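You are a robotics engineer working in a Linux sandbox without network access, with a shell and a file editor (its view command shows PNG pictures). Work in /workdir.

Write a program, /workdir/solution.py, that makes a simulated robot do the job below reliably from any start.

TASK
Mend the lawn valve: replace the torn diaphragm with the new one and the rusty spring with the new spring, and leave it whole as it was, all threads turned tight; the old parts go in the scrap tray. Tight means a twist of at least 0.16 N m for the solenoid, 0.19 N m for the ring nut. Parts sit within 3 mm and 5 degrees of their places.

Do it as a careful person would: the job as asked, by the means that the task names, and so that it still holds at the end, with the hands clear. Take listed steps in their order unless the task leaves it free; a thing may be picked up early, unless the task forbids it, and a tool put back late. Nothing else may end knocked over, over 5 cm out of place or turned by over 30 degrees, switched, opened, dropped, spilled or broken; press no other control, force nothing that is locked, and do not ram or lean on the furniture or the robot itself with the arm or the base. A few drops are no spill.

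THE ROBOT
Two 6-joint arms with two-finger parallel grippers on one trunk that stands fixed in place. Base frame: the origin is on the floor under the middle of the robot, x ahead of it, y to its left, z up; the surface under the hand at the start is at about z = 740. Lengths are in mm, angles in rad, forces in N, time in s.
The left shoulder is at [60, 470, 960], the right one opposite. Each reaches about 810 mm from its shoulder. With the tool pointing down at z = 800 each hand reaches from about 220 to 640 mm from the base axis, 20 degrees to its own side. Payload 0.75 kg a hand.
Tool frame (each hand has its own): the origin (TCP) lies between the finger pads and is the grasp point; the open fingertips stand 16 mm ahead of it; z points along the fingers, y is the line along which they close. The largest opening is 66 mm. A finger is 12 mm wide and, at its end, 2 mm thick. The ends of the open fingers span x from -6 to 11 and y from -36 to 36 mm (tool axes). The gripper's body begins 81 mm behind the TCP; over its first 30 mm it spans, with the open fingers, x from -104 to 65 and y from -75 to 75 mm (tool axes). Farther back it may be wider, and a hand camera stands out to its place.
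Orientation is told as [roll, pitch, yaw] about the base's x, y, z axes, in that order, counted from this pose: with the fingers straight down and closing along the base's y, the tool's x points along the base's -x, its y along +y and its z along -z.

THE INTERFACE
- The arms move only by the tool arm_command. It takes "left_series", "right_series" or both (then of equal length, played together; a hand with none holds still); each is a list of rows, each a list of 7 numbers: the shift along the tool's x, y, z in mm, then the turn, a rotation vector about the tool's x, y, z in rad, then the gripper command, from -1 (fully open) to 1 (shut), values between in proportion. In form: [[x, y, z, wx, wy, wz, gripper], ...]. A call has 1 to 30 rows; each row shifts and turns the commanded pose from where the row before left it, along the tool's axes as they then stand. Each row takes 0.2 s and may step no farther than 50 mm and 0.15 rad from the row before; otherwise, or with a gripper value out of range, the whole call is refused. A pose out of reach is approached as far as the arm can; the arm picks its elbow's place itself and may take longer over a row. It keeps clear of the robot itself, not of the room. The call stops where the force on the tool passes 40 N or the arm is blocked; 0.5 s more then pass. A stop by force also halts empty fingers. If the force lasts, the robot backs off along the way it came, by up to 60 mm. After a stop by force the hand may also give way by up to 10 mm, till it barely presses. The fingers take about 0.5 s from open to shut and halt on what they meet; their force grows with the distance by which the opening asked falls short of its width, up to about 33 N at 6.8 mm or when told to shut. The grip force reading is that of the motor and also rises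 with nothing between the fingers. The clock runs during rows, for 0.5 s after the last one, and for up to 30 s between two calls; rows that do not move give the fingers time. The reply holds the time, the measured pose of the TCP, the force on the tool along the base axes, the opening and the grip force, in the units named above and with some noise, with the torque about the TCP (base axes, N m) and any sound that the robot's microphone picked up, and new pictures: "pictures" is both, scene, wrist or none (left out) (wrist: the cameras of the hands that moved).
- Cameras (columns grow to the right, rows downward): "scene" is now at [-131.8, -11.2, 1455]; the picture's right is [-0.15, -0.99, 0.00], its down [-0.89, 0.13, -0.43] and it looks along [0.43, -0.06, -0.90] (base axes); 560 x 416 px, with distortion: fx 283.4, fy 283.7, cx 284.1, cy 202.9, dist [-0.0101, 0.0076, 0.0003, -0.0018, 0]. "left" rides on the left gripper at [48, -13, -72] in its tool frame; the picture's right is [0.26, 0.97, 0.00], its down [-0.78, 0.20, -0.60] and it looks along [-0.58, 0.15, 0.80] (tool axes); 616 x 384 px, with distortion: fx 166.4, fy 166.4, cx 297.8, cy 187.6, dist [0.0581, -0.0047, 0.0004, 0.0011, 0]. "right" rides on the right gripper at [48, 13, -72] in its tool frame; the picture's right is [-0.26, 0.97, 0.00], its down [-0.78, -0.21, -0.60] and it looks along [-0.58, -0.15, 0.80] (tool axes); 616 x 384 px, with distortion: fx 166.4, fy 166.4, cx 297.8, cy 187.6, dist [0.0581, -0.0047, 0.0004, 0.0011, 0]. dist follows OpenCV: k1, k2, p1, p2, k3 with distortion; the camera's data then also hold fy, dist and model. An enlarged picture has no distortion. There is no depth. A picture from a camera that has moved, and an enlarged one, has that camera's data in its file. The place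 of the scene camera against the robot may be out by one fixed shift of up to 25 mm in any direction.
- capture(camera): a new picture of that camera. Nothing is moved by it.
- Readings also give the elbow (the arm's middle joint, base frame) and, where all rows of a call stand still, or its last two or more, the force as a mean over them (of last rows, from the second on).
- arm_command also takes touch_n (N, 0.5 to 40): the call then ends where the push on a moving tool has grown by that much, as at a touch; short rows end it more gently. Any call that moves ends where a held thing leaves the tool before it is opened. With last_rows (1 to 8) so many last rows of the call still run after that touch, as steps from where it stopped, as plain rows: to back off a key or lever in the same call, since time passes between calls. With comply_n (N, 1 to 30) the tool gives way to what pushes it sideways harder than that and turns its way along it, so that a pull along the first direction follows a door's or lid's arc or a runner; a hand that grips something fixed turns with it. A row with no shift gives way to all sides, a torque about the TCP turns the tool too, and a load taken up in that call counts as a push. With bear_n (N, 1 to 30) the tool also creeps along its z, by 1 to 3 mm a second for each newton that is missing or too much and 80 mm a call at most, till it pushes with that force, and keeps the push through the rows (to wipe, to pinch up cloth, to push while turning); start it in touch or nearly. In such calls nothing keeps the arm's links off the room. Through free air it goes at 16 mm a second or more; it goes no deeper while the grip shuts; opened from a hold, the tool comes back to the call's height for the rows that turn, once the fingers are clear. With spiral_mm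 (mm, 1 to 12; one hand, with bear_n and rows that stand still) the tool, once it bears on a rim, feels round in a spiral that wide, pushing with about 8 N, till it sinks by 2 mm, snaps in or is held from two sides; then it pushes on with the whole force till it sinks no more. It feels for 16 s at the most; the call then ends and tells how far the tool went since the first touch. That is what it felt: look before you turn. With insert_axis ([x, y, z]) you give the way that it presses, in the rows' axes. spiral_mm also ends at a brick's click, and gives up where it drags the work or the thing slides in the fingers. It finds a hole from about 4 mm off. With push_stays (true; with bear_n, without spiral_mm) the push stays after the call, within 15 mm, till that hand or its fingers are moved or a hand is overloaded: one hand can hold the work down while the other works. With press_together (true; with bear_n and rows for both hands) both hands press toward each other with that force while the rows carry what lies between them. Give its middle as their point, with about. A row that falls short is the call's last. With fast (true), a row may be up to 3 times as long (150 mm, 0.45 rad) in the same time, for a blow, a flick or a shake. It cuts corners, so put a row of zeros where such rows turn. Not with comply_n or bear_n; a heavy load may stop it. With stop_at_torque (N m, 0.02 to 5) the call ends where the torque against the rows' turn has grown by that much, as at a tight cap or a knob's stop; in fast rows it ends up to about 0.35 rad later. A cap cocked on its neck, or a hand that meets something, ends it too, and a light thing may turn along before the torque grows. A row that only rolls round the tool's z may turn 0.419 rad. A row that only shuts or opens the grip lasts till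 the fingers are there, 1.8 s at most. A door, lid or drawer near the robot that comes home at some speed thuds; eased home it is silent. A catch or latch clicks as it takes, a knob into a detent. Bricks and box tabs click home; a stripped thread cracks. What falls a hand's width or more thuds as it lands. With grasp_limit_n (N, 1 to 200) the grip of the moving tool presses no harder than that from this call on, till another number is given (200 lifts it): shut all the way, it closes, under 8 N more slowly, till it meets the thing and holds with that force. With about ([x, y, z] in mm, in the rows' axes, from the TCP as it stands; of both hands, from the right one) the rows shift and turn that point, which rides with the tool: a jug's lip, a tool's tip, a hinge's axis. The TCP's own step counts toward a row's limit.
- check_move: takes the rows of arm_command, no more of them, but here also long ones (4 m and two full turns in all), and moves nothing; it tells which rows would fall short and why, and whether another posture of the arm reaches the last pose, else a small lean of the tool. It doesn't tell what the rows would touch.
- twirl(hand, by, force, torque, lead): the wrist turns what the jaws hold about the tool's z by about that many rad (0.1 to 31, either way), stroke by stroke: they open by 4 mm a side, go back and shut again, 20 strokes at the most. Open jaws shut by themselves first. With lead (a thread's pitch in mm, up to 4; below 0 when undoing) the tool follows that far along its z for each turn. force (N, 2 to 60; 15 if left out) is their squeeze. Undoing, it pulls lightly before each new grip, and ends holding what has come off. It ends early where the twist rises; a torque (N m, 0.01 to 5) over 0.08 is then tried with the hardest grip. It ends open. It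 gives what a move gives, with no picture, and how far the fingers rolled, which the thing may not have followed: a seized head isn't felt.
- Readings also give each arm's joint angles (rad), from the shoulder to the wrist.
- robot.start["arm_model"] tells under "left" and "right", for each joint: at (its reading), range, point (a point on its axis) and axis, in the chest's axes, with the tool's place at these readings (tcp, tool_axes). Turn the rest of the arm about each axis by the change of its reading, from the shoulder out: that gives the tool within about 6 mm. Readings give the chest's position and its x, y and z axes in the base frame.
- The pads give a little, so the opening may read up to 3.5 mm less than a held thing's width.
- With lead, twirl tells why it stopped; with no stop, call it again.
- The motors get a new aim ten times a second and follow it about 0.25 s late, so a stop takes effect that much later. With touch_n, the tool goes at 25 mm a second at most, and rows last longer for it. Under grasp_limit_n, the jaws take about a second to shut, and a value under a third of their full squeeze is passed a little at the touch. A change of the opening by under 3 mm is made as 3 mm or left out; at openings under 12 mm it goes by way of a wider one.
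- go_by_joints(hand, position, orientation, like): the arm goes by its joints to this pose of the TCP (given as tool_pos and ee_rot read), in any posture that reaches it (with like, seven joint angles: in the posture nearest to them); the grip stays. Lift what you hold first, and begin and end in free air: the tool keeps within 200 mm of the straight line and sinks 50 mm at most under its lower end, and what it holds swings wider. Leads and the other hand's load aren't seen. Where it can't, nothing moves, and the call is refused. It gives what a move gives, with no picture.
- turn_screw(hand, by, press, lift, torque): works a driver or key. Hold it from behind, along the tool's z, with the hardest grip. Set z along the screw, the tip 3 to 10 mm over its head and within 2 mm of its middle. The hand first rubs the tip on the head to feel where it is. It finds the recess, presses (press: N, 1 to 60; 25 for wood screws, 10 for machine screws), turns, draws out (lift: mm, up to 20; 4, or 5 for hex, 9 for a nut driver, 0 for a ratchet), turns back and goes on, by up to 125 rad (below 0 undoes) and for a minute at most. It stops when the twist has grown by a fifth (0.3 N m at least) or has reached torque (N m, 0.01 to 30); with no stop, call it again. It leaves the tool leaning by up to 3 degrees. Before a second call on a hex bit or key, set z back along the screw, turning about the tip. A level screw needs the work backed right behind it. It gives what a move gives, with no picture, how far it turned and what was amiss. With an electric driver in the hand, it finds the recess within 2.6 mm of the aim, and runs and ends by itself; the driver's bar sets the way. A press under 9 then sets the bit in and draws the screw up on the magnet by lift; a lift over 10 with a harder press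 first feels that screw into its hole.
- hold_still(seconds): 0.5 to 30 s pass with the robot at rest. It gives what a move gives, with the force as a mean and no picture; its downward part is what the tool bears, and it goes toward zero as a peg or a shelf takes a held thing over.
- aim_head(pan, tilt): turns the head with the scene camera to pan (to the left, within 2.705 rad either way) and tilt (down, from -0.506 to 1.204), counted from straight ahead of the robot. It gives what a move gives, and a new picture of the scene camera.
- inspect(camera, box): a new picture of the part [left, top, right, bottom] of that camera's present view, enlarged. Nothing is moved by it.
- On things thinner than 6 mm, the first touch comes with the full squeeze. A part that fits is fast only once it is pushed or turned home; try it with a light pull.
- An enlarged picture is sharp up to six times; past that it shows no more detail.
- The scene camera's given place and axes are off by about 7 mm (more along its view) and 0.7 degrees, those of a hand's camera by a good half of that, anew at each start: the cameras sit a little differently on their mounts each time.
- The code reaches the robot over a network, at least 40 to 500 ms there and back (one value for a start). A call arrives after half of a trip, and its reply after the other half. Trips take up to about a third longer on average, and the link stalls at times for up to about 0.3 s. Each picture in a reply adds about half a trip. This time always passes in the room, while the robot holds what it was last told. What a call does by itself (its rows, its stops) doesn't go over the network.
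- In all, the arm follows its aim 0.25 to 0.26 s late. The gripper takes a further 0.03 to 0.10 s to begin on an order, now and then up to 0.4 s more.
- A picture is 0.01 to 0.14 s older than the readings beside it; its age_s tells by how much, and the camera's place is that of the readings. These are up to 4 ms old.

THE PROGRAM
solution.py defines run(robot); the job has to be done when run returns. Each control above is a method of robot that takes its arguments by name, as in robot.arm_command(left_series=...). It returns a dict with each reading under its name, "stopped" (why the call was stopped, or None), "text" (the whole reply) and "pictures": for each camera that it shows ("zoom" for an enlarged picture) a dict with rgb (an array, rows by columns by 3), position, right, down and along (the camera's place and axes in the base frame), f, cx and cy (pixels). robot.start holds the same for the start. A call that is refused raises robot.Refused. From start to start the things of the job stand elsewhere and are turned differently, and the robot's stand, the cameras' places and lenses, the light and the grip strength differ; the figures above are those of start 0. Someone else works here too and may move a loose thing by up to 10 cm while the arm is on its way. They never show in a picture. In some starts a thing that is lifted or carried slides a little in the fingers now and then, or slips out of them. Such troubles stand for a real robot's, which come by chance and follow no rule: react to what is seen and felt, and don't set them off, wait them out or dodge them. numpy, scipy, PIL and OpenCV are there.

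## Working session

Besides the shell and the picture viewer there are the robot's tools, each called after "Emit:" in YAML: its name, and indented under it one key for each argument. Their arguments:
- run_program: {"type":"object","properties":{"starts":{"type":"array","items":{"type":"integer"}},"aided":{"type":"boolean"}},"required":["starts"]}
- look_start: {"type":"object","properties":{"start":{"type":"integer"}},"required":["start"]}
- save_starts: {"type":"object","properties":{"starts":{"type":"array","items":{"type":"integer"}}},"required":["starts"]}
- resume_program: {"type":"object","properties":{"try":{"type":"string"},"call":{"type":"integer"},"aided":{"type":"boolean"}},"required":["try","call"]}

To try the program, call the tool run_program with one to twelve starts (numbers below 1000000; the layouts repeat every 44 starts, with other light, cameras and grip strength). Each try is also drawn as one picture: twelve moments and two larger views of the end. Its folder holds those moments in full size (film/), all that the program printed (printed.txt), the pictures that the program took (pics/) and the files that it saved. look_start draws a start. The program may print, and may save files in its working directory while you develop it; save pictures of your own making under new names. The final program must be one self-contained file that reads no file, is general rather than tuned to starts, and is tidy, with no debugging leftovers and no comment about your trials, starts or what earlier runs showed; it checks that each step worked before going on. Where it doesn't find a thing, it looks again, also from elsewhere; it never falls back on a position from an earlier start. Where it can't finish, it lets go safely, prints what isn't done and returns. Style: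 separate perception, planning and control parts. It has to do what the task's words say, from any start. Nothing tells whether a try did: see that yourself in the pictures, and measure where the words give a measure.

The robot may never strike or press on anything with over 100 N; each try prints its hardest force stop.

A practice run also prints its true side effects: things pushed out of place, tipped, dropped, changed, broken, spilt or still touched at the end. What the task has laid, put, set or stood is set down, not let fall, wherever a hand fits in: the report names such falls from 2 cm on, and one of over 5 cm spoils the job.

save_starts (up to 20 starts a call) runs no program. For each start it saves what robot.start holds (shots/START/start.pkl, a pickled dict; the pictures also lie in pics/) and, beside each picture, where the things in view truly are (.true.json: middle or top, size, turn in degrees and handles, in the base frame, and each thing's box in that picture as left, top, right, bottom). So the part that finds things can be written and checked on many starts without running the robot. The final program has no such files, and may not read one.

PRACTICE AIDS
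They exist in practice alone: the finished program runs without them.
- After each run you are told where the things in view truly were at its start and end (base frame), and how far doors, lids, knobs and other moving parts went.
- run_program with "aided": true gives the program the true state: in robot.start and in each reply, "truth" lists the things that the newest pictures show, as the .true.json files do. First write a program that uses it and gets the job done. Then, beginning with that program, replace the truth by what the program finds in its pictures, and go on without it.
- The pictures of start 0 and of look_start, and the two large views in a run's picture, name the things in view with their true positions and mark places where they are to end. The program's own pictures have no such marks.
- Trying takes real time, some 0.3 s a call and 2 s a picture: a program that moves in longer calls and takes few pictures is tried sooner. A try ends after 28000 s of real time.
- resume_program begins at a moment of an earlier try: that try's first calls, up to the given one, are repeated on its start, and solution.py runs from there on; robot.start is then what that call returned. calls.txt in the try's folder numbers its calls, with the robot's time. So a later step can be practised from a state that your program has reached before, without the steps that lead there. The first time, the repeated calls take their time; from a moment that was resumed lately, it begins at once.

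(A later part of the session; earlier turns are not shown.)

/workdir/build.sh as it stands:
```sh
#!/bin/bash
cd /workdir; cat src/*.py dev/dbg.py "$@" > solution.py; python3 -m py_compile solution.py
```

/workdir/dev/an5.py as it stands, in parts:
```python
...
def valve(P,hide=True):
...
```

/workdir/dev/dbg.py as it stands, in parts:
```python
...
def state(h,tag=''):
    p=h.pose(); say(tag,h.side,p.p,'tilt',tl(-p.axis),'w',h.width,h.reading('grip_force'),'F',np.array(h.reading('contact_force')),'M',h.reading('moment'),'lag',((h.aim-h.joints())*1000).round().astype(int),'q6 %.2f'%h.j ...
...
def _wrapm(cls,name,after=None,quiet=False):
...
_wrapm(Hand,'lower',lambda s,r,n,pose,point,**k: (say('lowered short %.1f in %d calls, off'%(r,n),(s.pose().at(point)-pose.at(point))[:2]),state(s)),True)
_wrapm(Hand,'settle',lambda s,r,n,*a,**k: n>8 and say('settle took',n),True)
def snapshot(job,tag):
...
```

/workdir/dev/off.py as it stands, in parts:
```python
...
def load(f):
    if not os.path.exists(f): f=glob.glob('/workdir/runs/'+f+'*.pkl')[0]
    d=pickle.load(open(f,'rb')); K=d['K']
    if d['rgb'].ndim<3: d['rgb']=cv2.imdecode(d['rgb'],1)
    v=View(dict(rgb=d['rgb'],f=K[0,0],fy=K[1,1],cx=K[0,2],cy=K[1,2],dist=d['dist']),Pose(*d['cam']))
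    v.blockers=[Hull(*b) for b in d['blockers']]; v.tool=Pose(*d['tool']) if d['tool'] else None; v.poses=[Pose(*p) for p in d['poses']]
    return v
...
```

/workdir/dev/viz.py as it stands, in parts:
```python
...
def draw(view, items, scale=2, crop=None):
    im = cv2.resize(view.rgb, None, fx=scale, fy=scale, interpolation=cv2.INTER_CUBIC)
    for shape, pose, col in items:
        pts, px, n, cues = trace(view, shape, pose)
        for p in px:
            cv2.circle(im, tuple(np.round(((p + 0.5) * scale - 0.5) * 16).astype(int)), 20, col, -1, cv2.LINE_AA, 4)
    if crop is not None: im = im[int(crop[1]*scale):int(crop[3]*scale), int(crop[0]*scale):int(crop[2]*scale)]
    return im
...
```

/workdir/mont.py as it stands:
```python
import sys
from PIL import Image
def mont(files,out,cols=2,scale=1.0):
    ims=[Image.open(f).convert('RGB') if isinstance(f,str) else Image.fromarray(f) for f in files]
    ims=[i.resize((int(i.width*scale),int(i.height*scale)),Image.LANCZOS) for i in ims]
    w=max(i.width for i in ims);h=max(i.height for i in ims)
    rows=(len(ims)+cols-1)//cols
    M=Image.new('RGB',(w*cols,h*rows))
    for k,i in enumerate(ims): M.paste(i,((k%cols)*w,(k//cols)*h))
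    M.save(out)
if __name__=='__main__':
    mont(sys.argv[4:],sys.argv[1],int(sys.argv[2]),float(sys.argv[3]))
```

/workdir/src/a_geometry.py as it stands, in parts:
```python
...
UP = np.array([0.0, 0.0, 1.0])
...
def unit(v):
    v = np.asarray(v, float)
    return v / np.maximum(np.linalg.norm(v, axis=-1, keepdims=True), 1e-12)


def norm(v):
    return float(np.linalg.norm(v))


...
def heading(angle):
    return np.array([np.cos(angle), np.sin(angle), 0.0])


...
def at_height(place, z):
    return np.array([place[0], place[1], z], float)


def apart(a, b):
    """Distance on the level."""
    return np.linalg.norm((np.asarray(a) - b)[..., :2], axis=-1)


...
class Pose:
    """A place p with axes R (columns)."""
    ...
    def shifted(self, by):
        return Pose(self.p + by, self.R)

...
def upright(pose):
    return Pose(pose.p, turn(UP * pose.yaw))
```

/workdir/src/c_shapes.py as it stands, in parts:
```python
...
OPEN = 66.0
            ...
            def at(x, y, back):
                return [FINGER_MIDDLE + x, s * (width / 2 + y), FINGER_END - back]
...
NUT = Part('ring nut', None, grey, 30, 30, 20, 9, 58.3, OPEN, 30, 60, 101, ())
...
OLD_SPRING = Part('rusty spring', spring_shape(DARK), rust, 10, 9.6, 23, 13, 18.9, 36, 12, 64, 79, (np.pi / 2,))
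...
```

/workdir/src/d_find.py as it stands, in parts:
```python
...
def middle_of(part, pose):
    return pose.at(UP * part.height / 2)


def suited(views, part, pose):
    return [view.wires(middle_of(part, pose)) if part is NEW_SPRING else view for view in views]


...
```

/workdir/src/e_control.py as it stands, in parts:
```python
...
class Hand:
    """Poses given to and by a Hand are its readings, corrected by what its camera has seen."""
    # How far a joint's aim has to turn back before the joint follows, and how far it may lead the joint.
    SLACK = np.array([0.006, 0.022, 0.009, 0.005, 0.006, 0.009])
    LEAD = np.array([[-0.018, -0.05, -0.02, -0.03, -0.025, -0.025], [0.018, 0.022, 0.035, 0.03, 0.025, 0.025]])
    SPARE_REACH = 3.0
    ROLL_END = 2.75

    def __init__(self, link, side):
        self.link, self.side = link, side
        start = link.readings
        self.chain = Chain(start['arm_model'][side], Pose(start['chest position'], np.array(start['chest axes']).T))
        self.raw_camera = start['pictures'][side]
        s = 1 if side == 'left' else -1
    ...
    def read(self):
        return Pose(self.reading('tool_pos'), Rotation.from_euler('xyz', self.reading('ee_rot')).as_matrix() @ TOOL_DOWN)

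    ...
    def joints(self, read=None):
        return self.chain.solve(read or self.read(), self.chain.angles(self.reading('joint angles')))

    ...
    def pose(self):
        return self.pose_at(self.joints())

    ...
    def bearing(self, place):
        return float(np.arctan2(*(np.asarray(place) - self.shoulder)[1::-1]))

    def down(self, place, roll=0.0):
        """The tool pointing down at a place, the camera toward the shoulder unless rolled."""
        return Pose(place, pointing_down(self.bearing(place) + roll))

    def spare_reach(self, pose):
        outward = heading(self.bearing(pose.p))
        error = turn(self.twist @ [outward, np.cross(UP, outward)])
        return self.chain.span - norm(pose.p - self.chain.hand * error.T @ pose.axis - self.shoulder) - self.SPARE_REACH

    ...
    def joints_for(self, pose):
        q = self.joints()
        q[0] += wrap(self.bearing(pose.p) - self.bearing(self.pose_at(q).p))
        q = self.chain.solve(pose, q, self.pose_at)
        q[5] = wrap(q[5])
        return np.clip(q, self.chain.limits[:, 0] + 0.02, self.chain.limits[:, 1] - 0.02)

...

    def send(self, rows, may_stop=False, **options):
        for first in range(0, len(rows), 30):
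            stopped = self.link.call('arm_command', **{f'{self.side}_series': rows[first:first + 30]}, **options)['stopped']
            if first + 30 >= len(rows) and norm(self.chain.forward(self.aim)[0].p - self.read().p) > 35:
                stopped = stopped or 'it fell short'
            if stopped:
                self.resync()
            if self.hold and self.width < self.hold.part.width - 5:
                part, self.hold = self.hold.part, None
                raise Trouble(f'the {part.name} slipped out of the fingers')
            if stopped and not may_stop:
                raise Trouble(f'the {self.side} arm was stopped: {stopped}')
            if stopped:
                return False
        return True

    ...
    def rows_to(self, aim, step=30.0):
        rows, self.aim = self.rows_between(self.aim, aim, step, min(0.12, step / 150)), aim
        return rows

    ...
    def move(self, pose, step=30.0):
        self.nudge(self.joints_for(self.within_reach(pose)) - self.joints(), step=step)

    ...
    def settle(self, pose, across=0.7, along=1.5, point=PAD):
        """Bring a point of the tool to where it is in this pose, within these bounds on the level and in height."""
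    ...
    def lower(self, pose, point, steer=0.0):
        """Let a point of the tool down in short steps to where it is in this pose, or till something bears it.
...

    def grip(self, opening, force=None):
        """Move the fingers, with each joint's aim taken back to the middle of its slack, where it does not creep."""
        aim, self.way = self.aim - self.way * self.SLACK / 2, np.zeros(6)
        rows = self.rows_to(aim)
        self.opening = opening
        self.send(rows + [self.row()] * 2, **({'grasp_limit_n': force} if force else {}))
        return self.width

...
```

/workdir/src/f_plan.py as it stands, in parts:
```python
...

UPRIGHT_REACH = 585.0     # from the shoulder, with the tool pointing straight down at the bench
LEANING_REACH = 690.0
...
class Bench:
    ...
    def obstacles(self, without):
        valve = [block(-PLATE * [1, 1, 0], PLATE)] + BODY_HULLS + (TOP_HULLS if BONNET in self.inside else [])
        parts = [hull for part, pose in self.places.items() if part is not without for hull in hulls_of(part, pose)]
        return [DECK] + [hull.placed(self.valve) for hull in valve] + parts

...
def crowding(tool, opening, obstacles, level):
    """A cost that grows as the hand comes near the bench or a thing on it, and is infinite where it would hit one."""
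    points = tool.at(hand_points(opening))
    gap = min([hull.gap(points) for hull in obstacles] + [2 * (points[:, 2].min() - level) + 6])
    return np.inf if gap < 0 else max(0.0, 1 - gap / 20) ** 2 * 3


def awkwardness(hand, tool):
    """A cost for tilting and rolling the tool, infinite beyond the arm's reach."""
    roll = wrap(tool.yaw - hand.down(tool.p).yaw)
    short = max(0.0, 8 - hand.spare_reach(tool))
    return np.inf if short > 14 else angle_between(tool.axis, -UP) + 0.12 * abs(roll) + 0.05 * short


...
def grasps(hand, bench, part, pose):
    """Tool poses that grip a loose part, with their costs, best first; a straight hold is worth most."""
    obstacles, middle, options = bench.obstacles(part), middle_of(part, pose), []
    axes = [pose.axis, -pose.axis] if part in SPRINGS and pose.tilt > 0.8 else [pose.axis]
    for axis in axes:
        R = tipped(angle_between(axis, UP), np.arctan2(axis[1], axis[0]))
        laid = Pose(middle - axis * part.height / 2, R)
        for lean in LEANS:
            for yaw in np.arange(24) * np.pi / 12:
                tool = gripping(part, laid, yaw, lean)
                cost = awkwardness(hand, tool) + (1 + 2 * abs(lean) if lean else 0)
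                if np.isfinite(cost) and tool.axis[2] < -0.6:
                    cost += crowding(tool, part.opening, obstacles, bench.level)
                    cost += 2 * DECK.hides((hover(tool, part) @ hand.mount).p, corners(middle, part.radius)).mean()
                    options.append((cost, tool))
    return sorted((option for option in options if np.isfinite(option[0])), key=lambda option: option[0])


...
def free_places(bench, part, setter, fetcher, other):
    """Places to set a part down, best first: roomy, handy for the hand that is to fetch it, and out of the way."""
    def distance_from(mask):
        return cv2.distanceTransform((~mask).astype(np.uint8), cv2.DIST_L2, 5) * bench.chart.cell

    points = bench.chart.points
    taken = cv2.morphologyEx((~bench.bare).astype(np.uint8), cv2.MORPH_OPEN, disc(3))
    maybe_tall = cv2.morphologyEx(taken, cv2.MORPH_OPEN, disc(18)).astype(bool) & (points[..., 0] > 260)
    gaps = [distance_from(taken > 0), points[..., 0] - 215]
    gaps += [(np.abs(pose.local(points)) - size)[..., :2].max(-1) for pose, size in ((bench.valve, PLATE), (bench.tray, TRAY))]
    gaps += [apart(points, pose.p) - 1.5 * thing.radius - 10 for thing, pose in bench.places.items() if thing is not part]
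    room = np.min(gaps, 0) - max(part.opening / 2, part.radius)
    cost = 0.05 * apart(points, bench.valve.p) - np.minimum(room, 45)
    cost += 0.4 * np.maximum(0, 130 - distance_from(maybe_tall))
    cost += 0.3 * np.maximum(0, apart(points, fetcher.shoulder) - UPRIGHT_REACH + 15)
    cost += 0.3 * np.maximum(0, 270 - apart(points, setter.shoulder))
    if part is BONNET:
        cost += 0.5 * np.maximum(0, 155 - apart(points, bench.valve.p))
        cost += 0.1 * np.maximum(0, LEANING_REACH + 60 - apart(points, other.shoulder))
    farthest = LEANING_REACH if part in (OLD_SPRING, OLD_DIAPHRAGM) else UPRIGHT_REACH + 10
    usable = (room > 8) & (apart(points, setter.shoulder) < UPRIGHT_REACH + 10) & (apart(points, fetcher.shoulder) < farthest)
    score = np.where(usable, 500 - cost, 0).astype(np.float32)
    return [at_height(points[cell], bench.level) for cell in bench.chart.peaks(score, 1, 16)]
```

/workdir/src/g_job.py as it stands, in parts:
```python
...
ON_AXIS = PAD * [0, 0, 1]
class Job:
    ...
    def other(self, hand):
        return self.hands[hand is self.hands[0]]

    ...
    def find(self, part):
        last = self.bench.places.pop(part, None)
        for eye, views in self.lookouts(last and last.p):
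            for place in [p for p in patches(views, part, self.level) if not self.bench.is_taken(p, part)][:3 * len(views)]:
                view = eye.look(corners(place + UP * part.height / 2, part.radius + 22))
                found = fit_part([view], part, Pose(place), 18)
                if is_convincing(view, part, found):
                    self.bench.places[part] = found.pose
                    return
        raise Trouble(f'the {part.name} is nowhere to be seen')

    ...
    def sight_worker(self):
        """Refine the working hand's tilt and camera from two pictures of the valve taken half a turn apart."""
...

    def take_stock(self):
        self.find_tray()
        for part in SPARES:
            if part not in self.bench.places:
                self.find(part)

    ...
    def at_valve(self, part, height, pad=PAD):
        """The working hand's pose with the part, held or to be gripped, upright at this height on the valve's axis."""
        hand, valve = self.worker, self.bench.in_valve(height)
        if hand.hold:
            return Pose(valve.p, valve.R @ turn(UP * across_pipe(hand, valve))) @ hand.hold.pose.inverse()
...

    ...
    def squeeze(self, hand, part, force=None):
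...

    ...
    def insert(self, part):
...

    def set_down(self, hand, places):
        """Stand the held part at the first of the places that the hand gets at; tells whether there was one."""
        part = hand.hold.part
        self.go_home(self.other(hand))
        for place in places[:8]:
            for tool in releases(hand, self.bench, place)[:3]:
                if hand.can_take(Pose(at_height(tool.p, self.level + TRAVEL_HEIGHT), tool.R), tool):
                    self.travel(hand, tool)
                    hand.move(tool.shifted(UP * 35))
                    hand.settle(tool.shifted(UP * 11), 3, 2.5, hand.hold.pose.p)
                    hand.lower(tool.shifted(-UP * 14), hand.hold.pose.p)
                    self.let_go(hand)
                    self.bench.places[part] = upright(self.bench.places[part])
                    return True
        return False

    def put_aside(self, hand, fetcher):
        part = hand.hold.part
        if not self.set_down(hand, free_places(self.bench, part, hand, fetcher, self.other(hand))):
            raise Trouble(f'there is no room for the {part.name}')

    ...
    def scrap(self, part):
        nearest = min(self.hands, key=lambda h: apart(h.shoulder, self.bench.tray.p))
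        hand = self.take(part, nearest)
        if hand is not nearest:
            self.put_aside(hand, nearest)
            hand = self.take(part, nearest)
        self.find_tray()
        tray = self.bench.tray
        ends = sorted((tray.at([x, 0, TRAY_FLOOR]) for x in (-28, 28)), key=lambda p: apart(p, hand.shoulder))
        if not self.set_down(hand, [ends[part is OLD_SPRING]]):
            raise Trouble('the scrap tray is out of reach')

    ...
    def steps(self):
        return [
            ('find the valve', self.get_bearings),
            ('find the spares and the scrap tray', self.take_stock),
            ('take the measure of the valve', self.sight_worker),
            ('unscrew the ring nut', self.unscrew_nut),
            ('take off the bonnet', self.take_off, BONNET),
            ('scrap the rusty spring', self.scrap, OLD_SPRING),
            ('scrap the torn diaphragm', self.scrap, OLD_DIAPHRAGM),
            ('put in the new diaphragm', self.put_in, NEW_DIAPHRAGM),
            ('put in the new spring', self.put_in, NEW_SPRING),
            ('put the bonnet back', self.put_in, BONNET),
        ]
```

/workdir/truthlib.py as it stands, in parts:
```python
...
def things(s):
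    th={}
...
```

View /workdir/runs/029_start11/film.png

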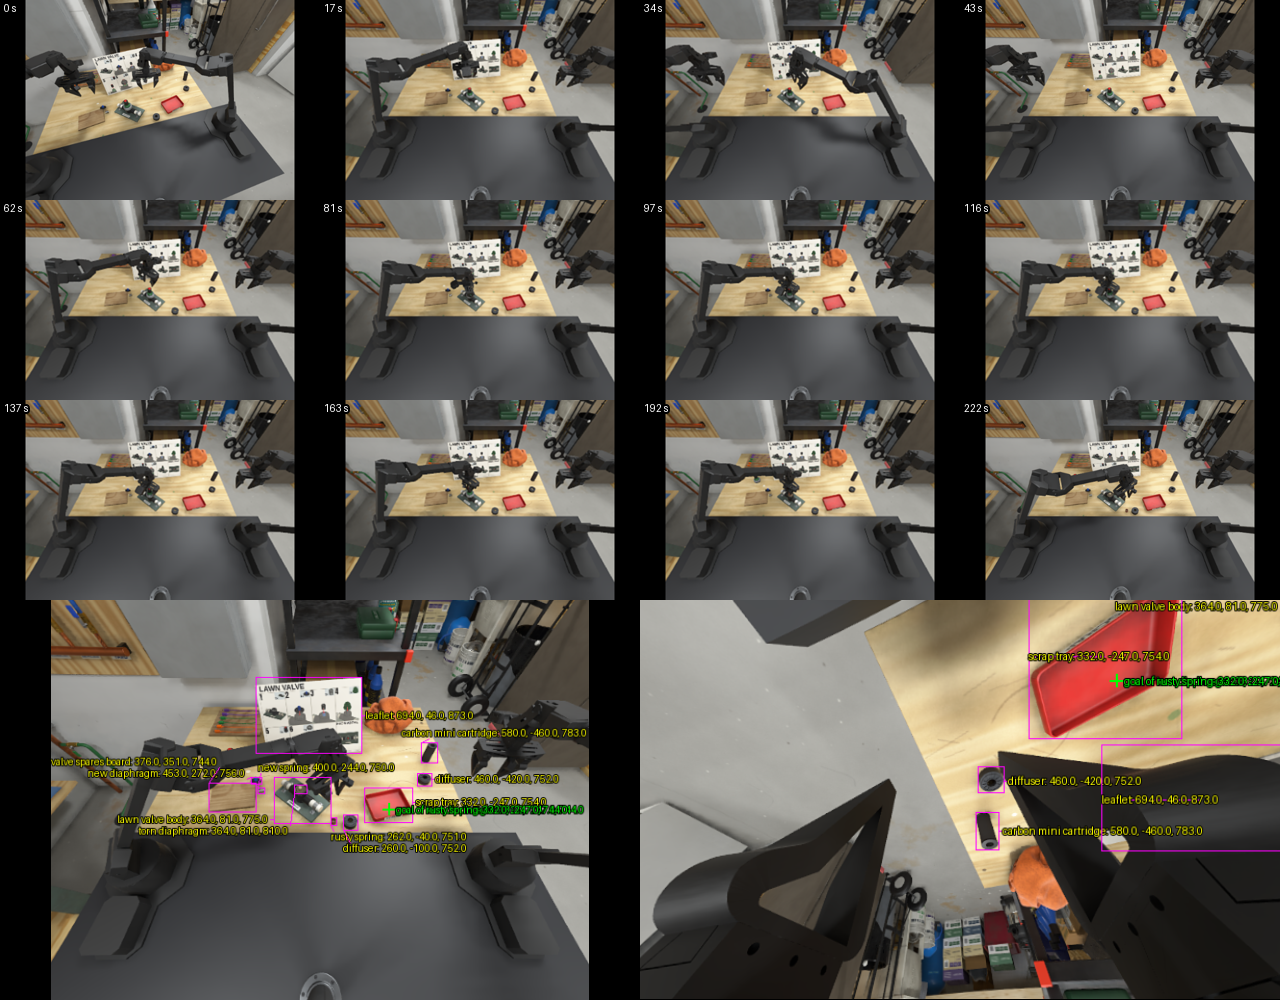

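```bash
cd /workdir
cat truthlib.py | head -30; python3 - <<'EOF'
import json,glob,numpy as np
for s in range(44):
    T={}
    for f in glob.glob(f'/workdir/shots/{s}/pics/*.true.json'):
        d=json.load(open(f)); d=d if isinstance(d,list) else d.get('things',d)
        for t in d:
            if 'centre' in t: T[t['name']]=t
    def D(n,side):
        if n not in T: return -1
        c=T[n]['centre']; return int(np.hypot(c[0]-60,c[1]-470*side))
    v=T.get('lawn valve body')
    print(s,'V',v and [int(x) for x in v['centre'][:2]],v and int(v['yaw']),D('lawn valve body',1),D('lawn valve body',-1),'tray',D('scrap tray',1),D('scrap tray',-1),'dia',D('new diaphragm',1),'spr',D('new spring',1), end=' | ' if s%2==0 else '\n')
EOF
```

```text
import json,pickle,os,numpy as np
def things(s):
    th={}
    for c in ('scene','left','right'):
        for t in json.load(open(f'/workdir/shots/{s}/pics/000_{c}.true.json'))['things']:
            key=t['name']+(str(t.get('centre')) if t['name']=='diffuser' else '')
            th[key]=t
    return th
def start(s): return pickle.load(open(f'/workdir/shots/{s}/start.pkl','rb'))
0 V [305, -13] -59 541 518 tray 849 353 dia 479 spr 339 | 1 V [462, 32] -113 594 643 tray 914 453 dia 516 spr 375
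2 V [473, 95] -94 557 699 tray 732 420 dia 248 spr 400 | 3 V [316, 8] -75 528 542 tray 796 275 dia -1 spr 206
4 V [462, 132] -73 525 723 tray 776 553 dia 374 spr 310 | 5 V [350, 146] -80 434 680 tray 707 381 dia 244 spr 234
6 V [432, 106] -40 520 685 tray 790 349 dia 439 spr 429 | 7 V [362, 227] -157 387 759 tray 692 363 dia 319 spr 322
8 V [299, 20] -93 509 545 tray 827 338 dia 226 spr 412 | 9 V [313, 13] -81 522 545 tray 878 316 dia 422 spr 517
10 V [407, -16] -86 597 571 tray 779 305 dia 474 spr 436 | 11 V [364, 81] -130 493 629 tray 766 351 dia 440 spr 408
12 V [371, 191] -20 417 730 tray 738 335 dia 245 spr 317 | 13 V [383, 137] -87 463 687 tray 726 390 dia 474 spr 344
14 V [344, 134] -9 439 667 tray 791 383 dia 273 spr 425 | 15 V [403, 5] -129 577 585 tray 914 295 dia 429 spr 379
16 V [462, 34] -116 593 644 tray 800 341 dia 490 spr 331 | 17 V [485, 79] -97 577 694 tray 925 617 dia 277 spr 451
18 V [488, 102] -81 564 714 tray 761 412 dia 228 spr 464 | 19 V [382, 22] -61 551 588 tray 859 336 dia 406 spr 302
20 V [375, 76] -54 504 630 tray 750 385 dia 232 spr 329 | 21 V [482, 200] -72 500 791 tray 721 481 dia 393 spr 471
22 V [418, 20] -105 575 606 tray 834 463 dia 305 spr 447 | 23 V [430, -32] -89 623 573 tray 868 325 dia 407 spr 314
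24 V [450, 124] -79 521 710 tray 830 474 dia 395 spr 501 | 25 V [424, 84] -143 530 662 tray 813 427 dia 438 spr 316
26 V [357, -49] -153 597 515 tray 908 296 dia 323 spr 417 | 27 V [434, -55] -125 644 558 tray 821 360 dia 275 spr 501
28 V [349, 121] -109 453 657 tray 776 289 dia 355 spr 393 | 29 V [462, 27] -81 598 639 tray 915 459 dia 431 spr 321
30 V [488, 124] -32 550 732 tray 817 374 dia 452 spr 306 | 31 V [414, 37] -123 559 618 tray 802 434 dia 271 spr 220
32 V [386, 67] -40 518 628 tray 724 420 dia 226 spr 370 | 33 V [303, 41] -96 493 565 tray 867 395 dia 239 spr 352
34 V [457, 96] -74 545 691 tray 769 433 dia 299 spr 309 | 35 V [447, -93] -134 683 540 tray 863 395 dia 284 spr 324
36 V [481, 78] -45 575 691 tray 878 367 dia 531 spr 322 | 37 V [447, 24] -76 590 627 tray 786 429 dia 259 spr 452
38 V [436, 87] -54 536 672 tray 843 358 dia 378 spr 477 | 39 V [286, 91] -131 441 604 tray 784 336 dia 373 spr 318
40 V [349, 203] -88 393 732 tray 701 384 dia 259 spr 386 | 41 V [445, 47] -109 571 644 tray 755 301 dia 317 spr 312
42 V [311, 101] -134 446 623 tray 810 373 dia 214 spr 343 | 43 V [435, -9] -114 608 594 tray 911 329 dia 515 spr 491
```

```bash
cd /workdir && grep -h "fit_held bonnet\|step 4" -A0 runs/029_start{0,10,11}/log.txt | cut -c1-200; python3 - <<'EOF'
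import sys; sys.path.insert(0,'/workdir')
import truthlib
for s in (0,10,11):
    for k,t in truthlib.things(s).items():
        if any(w in k for w in ('bonnet','solenoid','nut','valve body')): print(s,{a:b for a,b in t.items() if a!='box'})
EOF
ls runs/029_start10/*.jpg | tr '\n' ' '; python3 mont.py /tmp/m.png 3 0.7 runs/029_start{0,10,11}/z_*held_bonnet0.jpg
```

```text
[ 120  189] #### step 4 take off the bonnet
--
[ 132  212]  fit_held bonnet pinch [ 0.6 -0.1 12. ] d [-1.1 -0.1  1.1] lean -1.2 was 0.2 share 0.77 102 w 26.8 T[304, -11, 894] y-60.0 t1
--
[ 156  170] #### step 4 take off the bonnet
--
[ 171  190]  fit_held bonnet pinch [ 0.5 -0.1 11.7] d [-1.1 -0.1  2. ] lean -0.1 was 0.2 share 0.97 100 w 26.7 T[406, -17, 901] y-86.0 t0
--
[ 121  149] #### step 4 take off the bonnet
--
[ 134  166]  fit_held bonnet pinch [ 0.7  0.  12.2] d [-0.8  0.   1.9] lean 0.2 was 0.4 share 0.97 99 w 26.7 T[364, 80, 891] y-130.0 t0
0 {'name': 'lawn valve body', 'centre': [305.0, -13.0, 775.0], 'size': [200.0, 110.0, 70.0], 'yaw': -59.0, 'tilt': 0, 'foot_top_z': [740.0, 810.0]}
0 {'name': 'valve bonnet', 'centre': [305.0, -13.0, 823.0], 'size': [49.0, 49.0, 38.0], 'yaw': -59.0, 'tilt': 0, 'foot_top_z': [804.0, 842.0]}
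0 {'name': 'solenoid', 'centre': [305.0, -13.0, 856.0], 'size': [28.0, 28.0, 43.0], 'yaw': -59.0, 'tilt': 0, 'foot_top_z': [834.0, 877.0]}
0 {'name': 'ring nut', 'centre': [305.0, -13.0, 810.0], 'size': [60.0, 60.0, 20.0], 'yaw': -59.0, 'tilt': 0, 'foot_top_z': [800.0, 820.0]}
10 {'name': 'lawn valve body', 'centre': [407.0, -16.0, 775.0], 'size': [200.0, 110.0, 70.0], 'yaw': -86.0, 'tilt': 0, 'foot_top_z': [740.0, 810.0]}
10 {'name': 'valve bonnet', 'centre': [407.0, -16.0, 823.0], 'size': [49.0, 49.0, 38.0], 'yaw': -86.0, 'tilt': 0, 'foot_top_z': [804.0, 842.0]}
10 {'name': 'solenoid', 'centre': [407.0, -16.0, 856.0], 'size': [28.0, 28.0, 43.0], 'yaw': -86.0, 'tilt': 0, 'foot_top_z': [834.0, 877.0]}
10 {'name': 'ring nut', 'centre': [407.0, -16.0, 810.0], 'size': [60.0, 60.0, 20.0], 'yaw': -86.0, 'tilt': 0, 'foot_top_z': [800.0, 820.0]}
11 {'name': 'lawn valve body', 'centre': [364.0, 81.0, 775.0], 'size': [200.0, 110.0, 70.0], 'yaw': -130.0, 'tilt': 0, 'foot_top_z': [740.0, 810.0]}
11 {'name': 'valve bonnet', 'centre': [364.0, 81.0, 823.0], 'size': [49.0, 49.0, 38.0], 'yaw': -130.0, 'tilt': 0, 'foot_top_z': [804.0, 842.0]}
11 {'name': 'solenoid', 'centre': [364.0, 81.0, 856.0], 'size': [28.0, 28.0, 43.0], 'yaw': -130.0, 'tilt': 0, 'foot_top_z': [834.0, 877.0]}
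11 {'name': 'ring nut', 'centre': [364.0, 81.0, 810.0], 'size': [60.0, 60.0, 20.0], 'yaw': -130.0, 'tilt': 0, 'foot_top_z': [800.0, 820.0]}
runs/029_start10/z_0035_new_diaphragm0.jpg runs/029_start10/z_0040_new_spring0.jpg runs/029_start10/z_0171_held_bonnet0.jpg runs/029_start10/z_0198_held_rusty_spring0.jpg runs/029_start10/z_0247_held_torn_diaphragm0.jpg 
```

View /tmp/m.png

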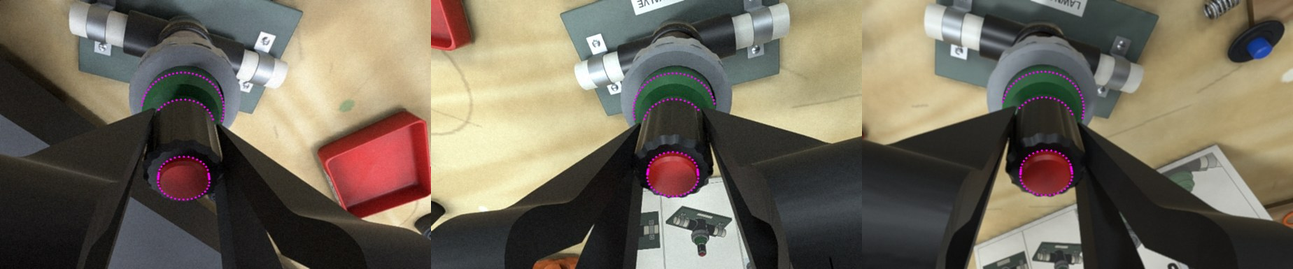

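```bash
cd /workdir && python3 - <<'EOF'
import re
def sub(f,a,b,n=1):
    s=open(f).read(); assert a in s,(f,a); open(f,'w').write(s.replace(a,b,n))
E,F,G,D='src/e_control.py','src/f_plan.py','src/g_job.py','src/d_find.py'
sub(E,'SPARE_REACH = 3.0','SPARE_REACH = 20.0     # nearer than this to its full stretch the arm cannot be steered finely')
sub(E,'''    def send(self, rows, may_stop=False, **options):''','''    def send(self, rows, may_stop=False, give=35, **options):''')
sub(E,'self.read().p) > 35:','self.read().p) > give:')
sub(E,'''    def grip(self, opening''','''    def draw(self, by, point):
        """Slide what the fingers grip along the bench, however far the soft arm gives before it follows; then slacken."""
        start, aim, lead = self.pose(), self.aim, self.aim - self.joints()
        for pulled in np.arange(5, norm(by) + 70, 5):
            if (self.pose().at(point) - start.at(point)) @ unit(by) > norm(by) - 3:
                break
            self.send(self.rows_to(self.joints_for(start.shifted(unit(by) * pulled)) + lead, 10), give=90)
        moved = start.shifted((self.pose().at(point) - start.at(point)) * [1, 1, 0])
        self.send(self.rows_to(self.joints_for(moved) + lead, 10))

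    def grip(self, opening''')
sub(E,'start, aim, lead = self.pose(), self.aim, self.aim - self.joints()','start, lead = self.pose(), self.aim - self.joints()')
sub(F,'UPRIGHT_REACH = 585.0','UPRIGHT_REACH = 575.0')
sub(F,'''    short = max(0.0, 8 - hand.spare_reach(tool))
    return np.inf if short > 14 else''','''    short = max(0.0, 5 - hand.spare_reach(tool))
    return np.inf if short > 10 else''')
sub(F,'''    obstacles, middle, options = bench.obstacles(part), middle_of(part, pose), []
''','''    obstacles, middle, options = bench.obstacles(part), middle_of(part, pose), []
    level = min(bench.level, lowest(part, pose))
''')
sub(F,'cost += crowding(tool, part.opening, obstacles, bench.level)','cost += crowding(tool, part.opening, obstacles, level)')
sub(F,'''    cost += 0.3 * np.maximum(0, apart(points, fetcher.shoulder) - UPRIGHT_REACH + 15)
''','''    cost += 0.3 * np.maximum(0, apart(points, fetcher.shoulder) - UPRIGHT_REACH + 10)
    cost += 0.3 * np.maximum(0, apart(points, setter.shoulder) - UPRIGHT_REACH + 15)
''')
sub(F,'''else UPRIGHT_REACH + 10
    usable = (room > 8) & (apart(points, setter.shoulder) < UPRIGHT_REACH + 10)''','''else UPRIGHT_REACH + 5
    usable = (room > 8) & (apart(points, setter.shoulder) < UPRIGHT_REACH + 5)''')
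sub(D,'''def suited(''','''def lowest(part, pose):
    return min(pose.p[2], pose.at(UP * part.height)[2]) - part.radius * np.sin(pose.tilt)


def grounded(view, part, pose, level):
    """A pose seen in one picture, moved along the line of sight till the part rests on the bench or on a board."""
    sight, height = pose.p - view.camera.p, lowest(part, pose) - level
    return pose.shifted(sight * (np.clip(height, 0, 9) - height) / sight[2])


def suited(''')
sub(G,'self.bench.places[part] = found.pose\n                    return','self.bench.places[part] = grounded(view, part, found.pose, self.level)\n                    return')
sub(G,'''    def set_down(self, hand, places):
        """Stand the held part at the first of the places that the hand gets at; tells whether there was one."""''','''    def set_down(self, hand, places, doubt):
        """Stand the held part at the first of the places that the hand gets at; tells whether there was one.

        It feels for the ground up to doubt mm under where that should be."""''')
sub(G,'hand.lower(tool.shifted(-UP * 14), hand.hold.pose.p)','hand.lower(tool.shifted(-UP * doubt), hand.hold.pose.p)')
sub(G,'self.bench.places[part] = upright(self.bench.places[part])','self.bench.places[part] = Pose(at_height(self.bench.places[part].p, place[2]))')
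sub(G,'fetcher, self.other(hand))):','fetcher, self.other(hand)), 9):')
sub(G,'[ends[part is OLD_SPRING]]):','[ends[part is OLD_SPRING]], 3):')
sub(G,'''    def take_stock(self):''','''    def draw_near(self):
        """Slide the valve a little toward the working arm where that would have to stretch for it."""
        hand = self.worker
        self.sight_worker()
        short = -hand.spare_reach(self.at_valve(NUT, NUT.seat, ON_AXIS))
        if short > -5:
            hand.opening = OPEN
            tool = hand.down(self.bench.valve.at(UP * (NUT.seat + NUT.pinch) + ON_AXIS))
            hand.move(tool.shifted(UP * 60))
            hand.settle(tool.shifted(UP * 22), 1.2, 2.5, ON_AXIS)
            hand.settle(tool, 1.0, 2.0, ON_AXIS)
            self.squeeze(hand, NUT)
            before = hand.pose().at(ON_AXIS)
            hand.draw(-heading(hand.bearing(tool.p)) * min(short + 20, 36), ON_AXIS)
            self.bench.valve = self.bench.valve.shifted((hand.pose().at(ON_AXIS) - before) * [1, 1, 0])
            hand.grip(OPEN)
            self.sight_worker()

    def take_stock(self):''')
sub(G,"('take the measure of the valve', self.sight_worker)","('bring the valve within easy reach', self.draw_near)")
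sub('dev/dbg.py',"_wrapm(Hand,'settle'","_wrapm(Hand,'draw',lambda s,r,n,by,pt: state(s,'drawn by %s in %d'%(by,n)),True)\n_wrapm(Hand,'settle'")
EOF
./build.sh dev/r0.py
```

```text
(no output)
```

Emit:
run_program:
  starts: [0,11,10,1,29,43]
  aided: true

```text
start 0: the program ran to its end; ended at 486 s after 307 calls; force stops 0; side effects: none; picture: runs/030_start0/film.png
truly, at the start (base frame, mm): lawn valve body middle [305.0, -13.0, 775.0], turned -59.0 degrees; new diaphragm middle [427.0, 162.0, 750.0], turned 12.0 degrees; new spring middle [284.0, 215.0, 760.0], turned -118.0 degrees; valve bonnet middle [305.0, -13.0, 823.0], turned -59.0 degrees; solenoid middle [305.0, -13.0, 856.0], turned -59.0 degrees; ring nut middle [305.0, -13.0, 810.0], turned -59.0 degrees; scrap top [379.0, -317.0, 744.0], turned -100.0 degrees; scrap tray middle [379.0, -317.0, 754.0], turned -100.0 degrees; diffuser middle [210.0, -200.0, 752.0], turned -79.0 degrees; valve spares board middle [304.0, 281.0, 744.0], turned -77.0 degrees; leaflet middle [667.0, -93.0, 873.0], turned -90.0 degrees; diffuser middle [410.0, -520.0, 752.0], turned -4.0 degrees
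truly, at the end (base frame, mm): lawn valve body middle [305.0, -13.0, 775.0], turned -59.0 degrees; new diaphragm middle [304.0, -13.0, 810.0], turned -103.0 degrees; new spring middle [284.0, 215.0, 760.0], turned -118.0 degrees; valve bonnet middle [531.0, 223.0, 759.0], turned 59.0 degrees; solenoid middle [531.0, 223.0, 792.0], turned 59.0 degrees; ring nut middle [530.0, 224.0, 750.0], turned -122.0 degrees; torn diaphragm middle [370.0, -347.0, 754.0], turned -1.0 degrees; rusty spring middle [388.0, -290.0, 755.0], turned -4.0 degrees; scrap top [380.0, -317.0, 744.0], turned -100.0 degrees; diffuser middle [210.0, -200.0, 752.0], turned -79.0 degrees; diffuser middle [410.0, -520.0, 752.0], turned -4.0 degrees; scrap tray middle [380.0, -317.0, 754.0], turned -100.0 degrees; carbon mini cartridge middle [530.0, -560.0, 783.0], turned 10.0 degrees; valve spares board middle [304.0, 281.0, 744.0], turned -77.0 degrees; leaflet middle [667.0, -93.0, 873.0], turned -90.0 degrees
Trying again: the new diaphragm does not sit right.
Trying again: neither hand can get at the new diaphragm.
Trying again: neither hand can get at the new diaphragm.
FAILED step 7 put in the new diaphragm Trouble('neither hand can get at the new diaphragm')

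start 11: the program ran to its end; ended at 533 s after 460 calls; force stops 0; side effects: none; picture: runs/030_start11/film.png
truly, at the start (base frame, mm): lawn valve body middle [364.0, 81.0, 775.0], turned -130.0 degrees; new diaphragm middle [453.0, 272.0, 756.0], turned -144.0 degrees; new spring middle [400.0, 244.0, 750.0], turned -168.0 degrees; valve bonnet middle [364.0, 81.0, 823.0], turned -130.0 degrees; solenoid middle [364.0, 81.0, 856.0], turned -130.0 degrees; ring nut middle [364.0, 81.0, 810.0], turned -130.0 degrees; scrap top [332.0, -247.0, 744.0], turned -76.0 degrees; diffuser middle [260.0, -100.0, 752.0], turned -79.0 degrees; scrap tray middle [332.0, -247.0, 754.0], turned -76.0 degrees; valve spares board middle [376.0, 351.0, 744.0], turned -82.0 degrees; leaflet middle [694.0, 46.0, 873.0], turned -82.0 degrees; diffuser middle [460.0, -420.0, 752.0], turned -4.0 degrees
truly, at the end (base frame, mm): lawn valve body middle [364.0, 81.0, 775.0], turned -130.0 degrees; new spring middle [364.0, 81.0, 816.0], turned -30.0 degrees; valve bonnet middle [365.0, 80.0, 823.0], turned -129.0 degrees; solenoid middle [365.0, 80.0, 856.0], turned -129.0 degrees; ring nut middle [364.0, 81.0, 819.0], turned 47.0 degrees; torn diaphragm middle [344.0, -277.0, 754.0], turned 168.0 degrees; rusty spring middle [329.0, -221.0, 755.0], turned -65.0 degrees; scrap top [335.0, -248.0, 744.0], turned -76.0 degrees; diffuser middle [260.0, -100.0, 752.0], turned -79.0 degrees; diffuser middle [460.0, -420.0, 752.0], turned -4.0 degrees; valve spares board middle [376.0, 351.0, 744.0], turned -82.0 degrees; scrap tray middle [335.0, -248.0, 754.0], turned -76.0 degrees; leaflet middle [694.0, 46.0, 873.0], turned -82.0 degrees; carbon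 mini cartridge middle [580.0, -460.0, 783.0], turned 10.0 degrees
steps done at 533 s, 460 calls

start 10: the program ran to its end; ended at 375 s after 350 calls; force stops 0; side effects: none; picture: runs/030_start10/film.png
truly, at the start (base frame, mm): lawn valve body middle [407.0, -16.0, 775.0], turned -86.0 degrees; new diaphragm middle [480.0, 249.0, 750.0], turned -92.0 degrees; new spring middle [489.0, 392.0, 751.0], turned 33.0 degrees; valve bonnet middle [407.0, -16.0, 823.0], turned -86.0 degrees; solenoid middle [407.0, -16.0, 856.0], turned -86.0 degrees; ring nut middle [407.0, -16.0, 810.0], turned -86.0 degrees; scrap top [294.0, -274.0, 744.0], turned -110.0 degrees; diffuser middle [260.0, -100.0, 752.0], turned -79.0 degrees; scrap tray middle [294.0, -274.0, 754.0], turned -110.0 degrees; valve spares board middle [379.0, 421.0, 744.0], turned -107.0 degrees; leaflet middle [690.0, 24.0, 873.0], turned -91.0 degrees
truly, at the end (base frame, mm): lawn valve body middle [407.0, -16.0, 775.0], turned -86.0 degrees; new diaphragm middle [407.0, -16.0, 810.0], turned 107.0 degrees; new spring middle [489.0, 392.0, 751.0], turned 33.0 degrees; valve bonnet middle [465.0, -171.0, 759.0], turned -58.0 degrees; solenoid middle [465.0, -171.0, 792.0], turned -58.0 degrees; ring nut middle [464.0, -172.0, 750.0], turned 93.0 degrees; torn diaphragm middle [285.0, -302.0, 754.0], turned -45.0 degrees; rusty spring middle [307.0, -248.0, 755.0], turned -43.0 degrees; scrap top [295.0, -275.0, 744.0], turned -110.0 degrees; diffuser middle [260.0, -100.0, 752.0], turned -79.0 degrees; valve spares board middle [379.0, 421.0, 744.0], turned -107.0 degrees; leaflet middle [690.0, 24.0, 873.0], turned -91.0 degrees; scrap tray middle [295.0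, -275.0, 754.0], turned -110.0 degrees; diffuser middle [460.0, -420.0, 752.0], turned -4.0 degrees
Trying again: the new diaphragm does not sit right.
Trying again: neither hand can get at the new diaphragm.
Trying again: neither hand can get at the new diaphragm.
FAILED step 7 put in the new diaphragm Trouble('neither hand can get at the new diaphragm')

start 1: the program ran to its end; ended at 625 s after 588 calls; force stops 0; side effects: none; picture: runs/030_start1/film.png
truly, at the start (base frame, mm): lawn valve body middle [462.0, 32.0, 775.0], turned -113.0 degrees; new diaphragm middle [529.0, 254.0, 758.0], turned -5.0 degrees; new spring middle [375.0, 265.0, 751.0], turned -139.0 degrees; valve bonnet middle [462.0, 32.0, 823.0], turned -113.0 degrees; solenoid middle [462.0, 32.0, 856.0], turned -113.0 degrees; ring nut middle [462.0, 32.0, 810.0], turned -113.0 degrees; scrap top [493.0, -335.0, 744.0], turned -101.0 degrees; diffuser middle [360.0, -150.0, 752.0], turned -79.0 degrees; valve spares board middle [470.0, 330.0, 744.0], turned -90.0 degrees; scrap tray middle [493.0, -335.0, 754.0], turned -101.0 degrees
truly, at the end (base frame, mm): lawn valve body middle [440.0, 56.0, 775.0], turned -113.0 degrees; new spring middle [439.0, 56.0, 816.0], turned -129.0 degrees; valve bonnet middle [440.0, 56.0, 823.0], turned -113.0 degrees; solenoid middle [440.0, 56.0, 856.0], turned -113.0 degrees; ring nut middle [440.0, 56.0, 819.0], turned 62.0 degrees; torn diaphragm middle [486.0, -364.0, 754.0], turned 158.0 degrees; rusty spring middle [501.0, -302.0, 755.0], turned 162.0 degrees; scrap top [496.0, -335.0, 744.0], turned -101.0 degrees; diffuser middle [360.0, -150.0, 752.0], turned -79.0 degrees; valve spares board middle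 [470.0, 330.0, 744.0], turned -90.0 degrees; scrap tray middle [496.0, -335.0, 754.0], turned -101.0 degrees; leaflet middle [779.0, -61.0, 873.0], turned -88.0 degrees; diffuser middle [560.0, -470.0, 752.0], turned -4.0 degrees; carbon mini cartridge middle [680.0, -510.0, 783.0], turned 10.0 degrees
Trying again: the new diaphragm does not sit right.
steps done at 625 s, 588 calls

start 29: the program ran to its end; ended at 1044 s after 697 calls; force stops 0; side effects: none; picture: runs/030_start29/film.png
truly, at the start (base frame, mm): lawn valve body middle [462.0, 27.0, 775.0], turned -81.0 degrees; new diaphragm middle [460.0, 309.0, 758.0], turned -12.0 degrees; new spring middle [372.0, 393.0, 751.0], turned -10.0 degrees; valve bonnet middle [462.0, 27.0, 823.0], turned -81.0 degrees; solenoid middle [462.0, 27.0, 856.0], turned -81.0 degrees; ring nut middle [462.0, 27.0, 810.0], turned -81.0 degrees; scrap top [499.0, -333.0, 744.0], turned -75.0 degrees; diffuser middle [360.0, -150.0, 752.0], turned -79.0 degrees; scrap tray middle [499.0, -333.0, 754.0], turned -75.0 degrees; diffuser middle [560.0, -470.0, 752.0], turned -4.0 degrees
truly, at the end (base frame, mm): lawn valve body middle [462.0, 27.0, 775.0], turned -81.0 degrees; new diaphragm middle [460.0, 309.0, 758.0], turned -12.0 degrees; new spring middle [372.0, 393.0, 751.0], turned -10.0 degrees; valve bonnet middle [462.0, 27.0, 823.0], turned -81.0 degrees; solenoid middle [462.0, 27.0, 856.0], turned -81.0 degrees; ring nut middle [462.0, 27.0, 810.0], turned -81.0 degrees; scrap top [499.0, -333.0, 744.0], turned -75.0 degrees; diffuser middle [360.0, -150.0, 752.0], turned -79.0 degrees; scrap tray middle [499.0, -333.0, 754.0], turned -75.0 degrees; valve spares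 board middle [509.0, 371.0, 744.0], turned -87.0 degrees; leaflet middle [808.0, 22.0, 873.0], turned -93.0 degrees; diffuser middle [560.0, -470.0, 752.0], turned -4.0 degrees
Trying again: the valve cannot be made out from above.
Trying again: the valve cannot be made out from above.
Trying again: the valve cannot be made out from above.
FAILED step 2 bring the valve within easy reach Trouble('the valve cannot be made out from above')

start 43: the program ran to its end; ended at 376 s after 343 calls; force stops 0; side effects: none; picture: runs/030_start43/film.png
truly, at the start (base frame, mm): lawn valve body middle [435.0, -9.0, 775.0], turned -114.0 degrees; new diaphragm middle [463.0, 148.0, 750.0], turned 155.0 degrees; new spring middle [547.0, 402.0, 751.0], turned -123.0 degrees; valve bonnet middle [435.0, -9.0, 823.0], turned -114.0 degrees; solenoid middle [435.0, -9.0, 856.0], turned -114.0 degrees; ring nut middle [435.0, -9.0, 810.0], turned -114.0 degrees; scrap top [378.0, -384.0, 744.0], turned -90.0 degrees; diffuser middle [360.0, -200.0, 752.0], turned -79.0 degrees; scrap tray middle [378.0, -384.0, 754.0], turned -90.0 degrees; valve spares board middle [470.0, 280.0, 744.0], turned -90.0 degrees
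truly, at the end (base frame, mm): lawn valve body middle [414.0, -35.0, 775.0], turned -114.0 degrees; new diaphragm middle [415.0, -35.0, 810.0], turned 53.0 degrees; new spring middle [547.0, 402.0, 751.0], turned -123.0 degrees; valve bonnet middle [514.0, -155.0, 759.0], turned -64.0 degrees; solenoid middle [514.0, -155.0, 792.0], turned -64.0 degrees; ring nut middle [514.0, -156.0, 750.0], turned 113.0 degrees; torn diaphragm middle [373.0, -416.0, 754.0], turned -80.0 degrees; rusty spring middle [378.0, -361.0, 755.0], turned -71.0 degrees; scrap top [379.0, -384.0, 744.0], turned -90.0 degrees; diffuser middle [360.0, -200.0, 752.0], turned -79.0 degrees; valve spares board middle [470.0, 280.0, 744.0], turned -90.0 degrees; leaflet middle [787.0, -70.0, 873.0], turned -87.0 degrees; scrap tray middle [379.0, -384.0, 754.0], turned -90.0 degrees
Trying again: the new diaphragm does not sit right.
Trying again: neither hand can get at the new diaphragm.
Trying again: neither hand can get at the new diaphragm.
FAILED step 7 put in the new diaphragm Trouble('neither hand can get at the new diaphragm')
```

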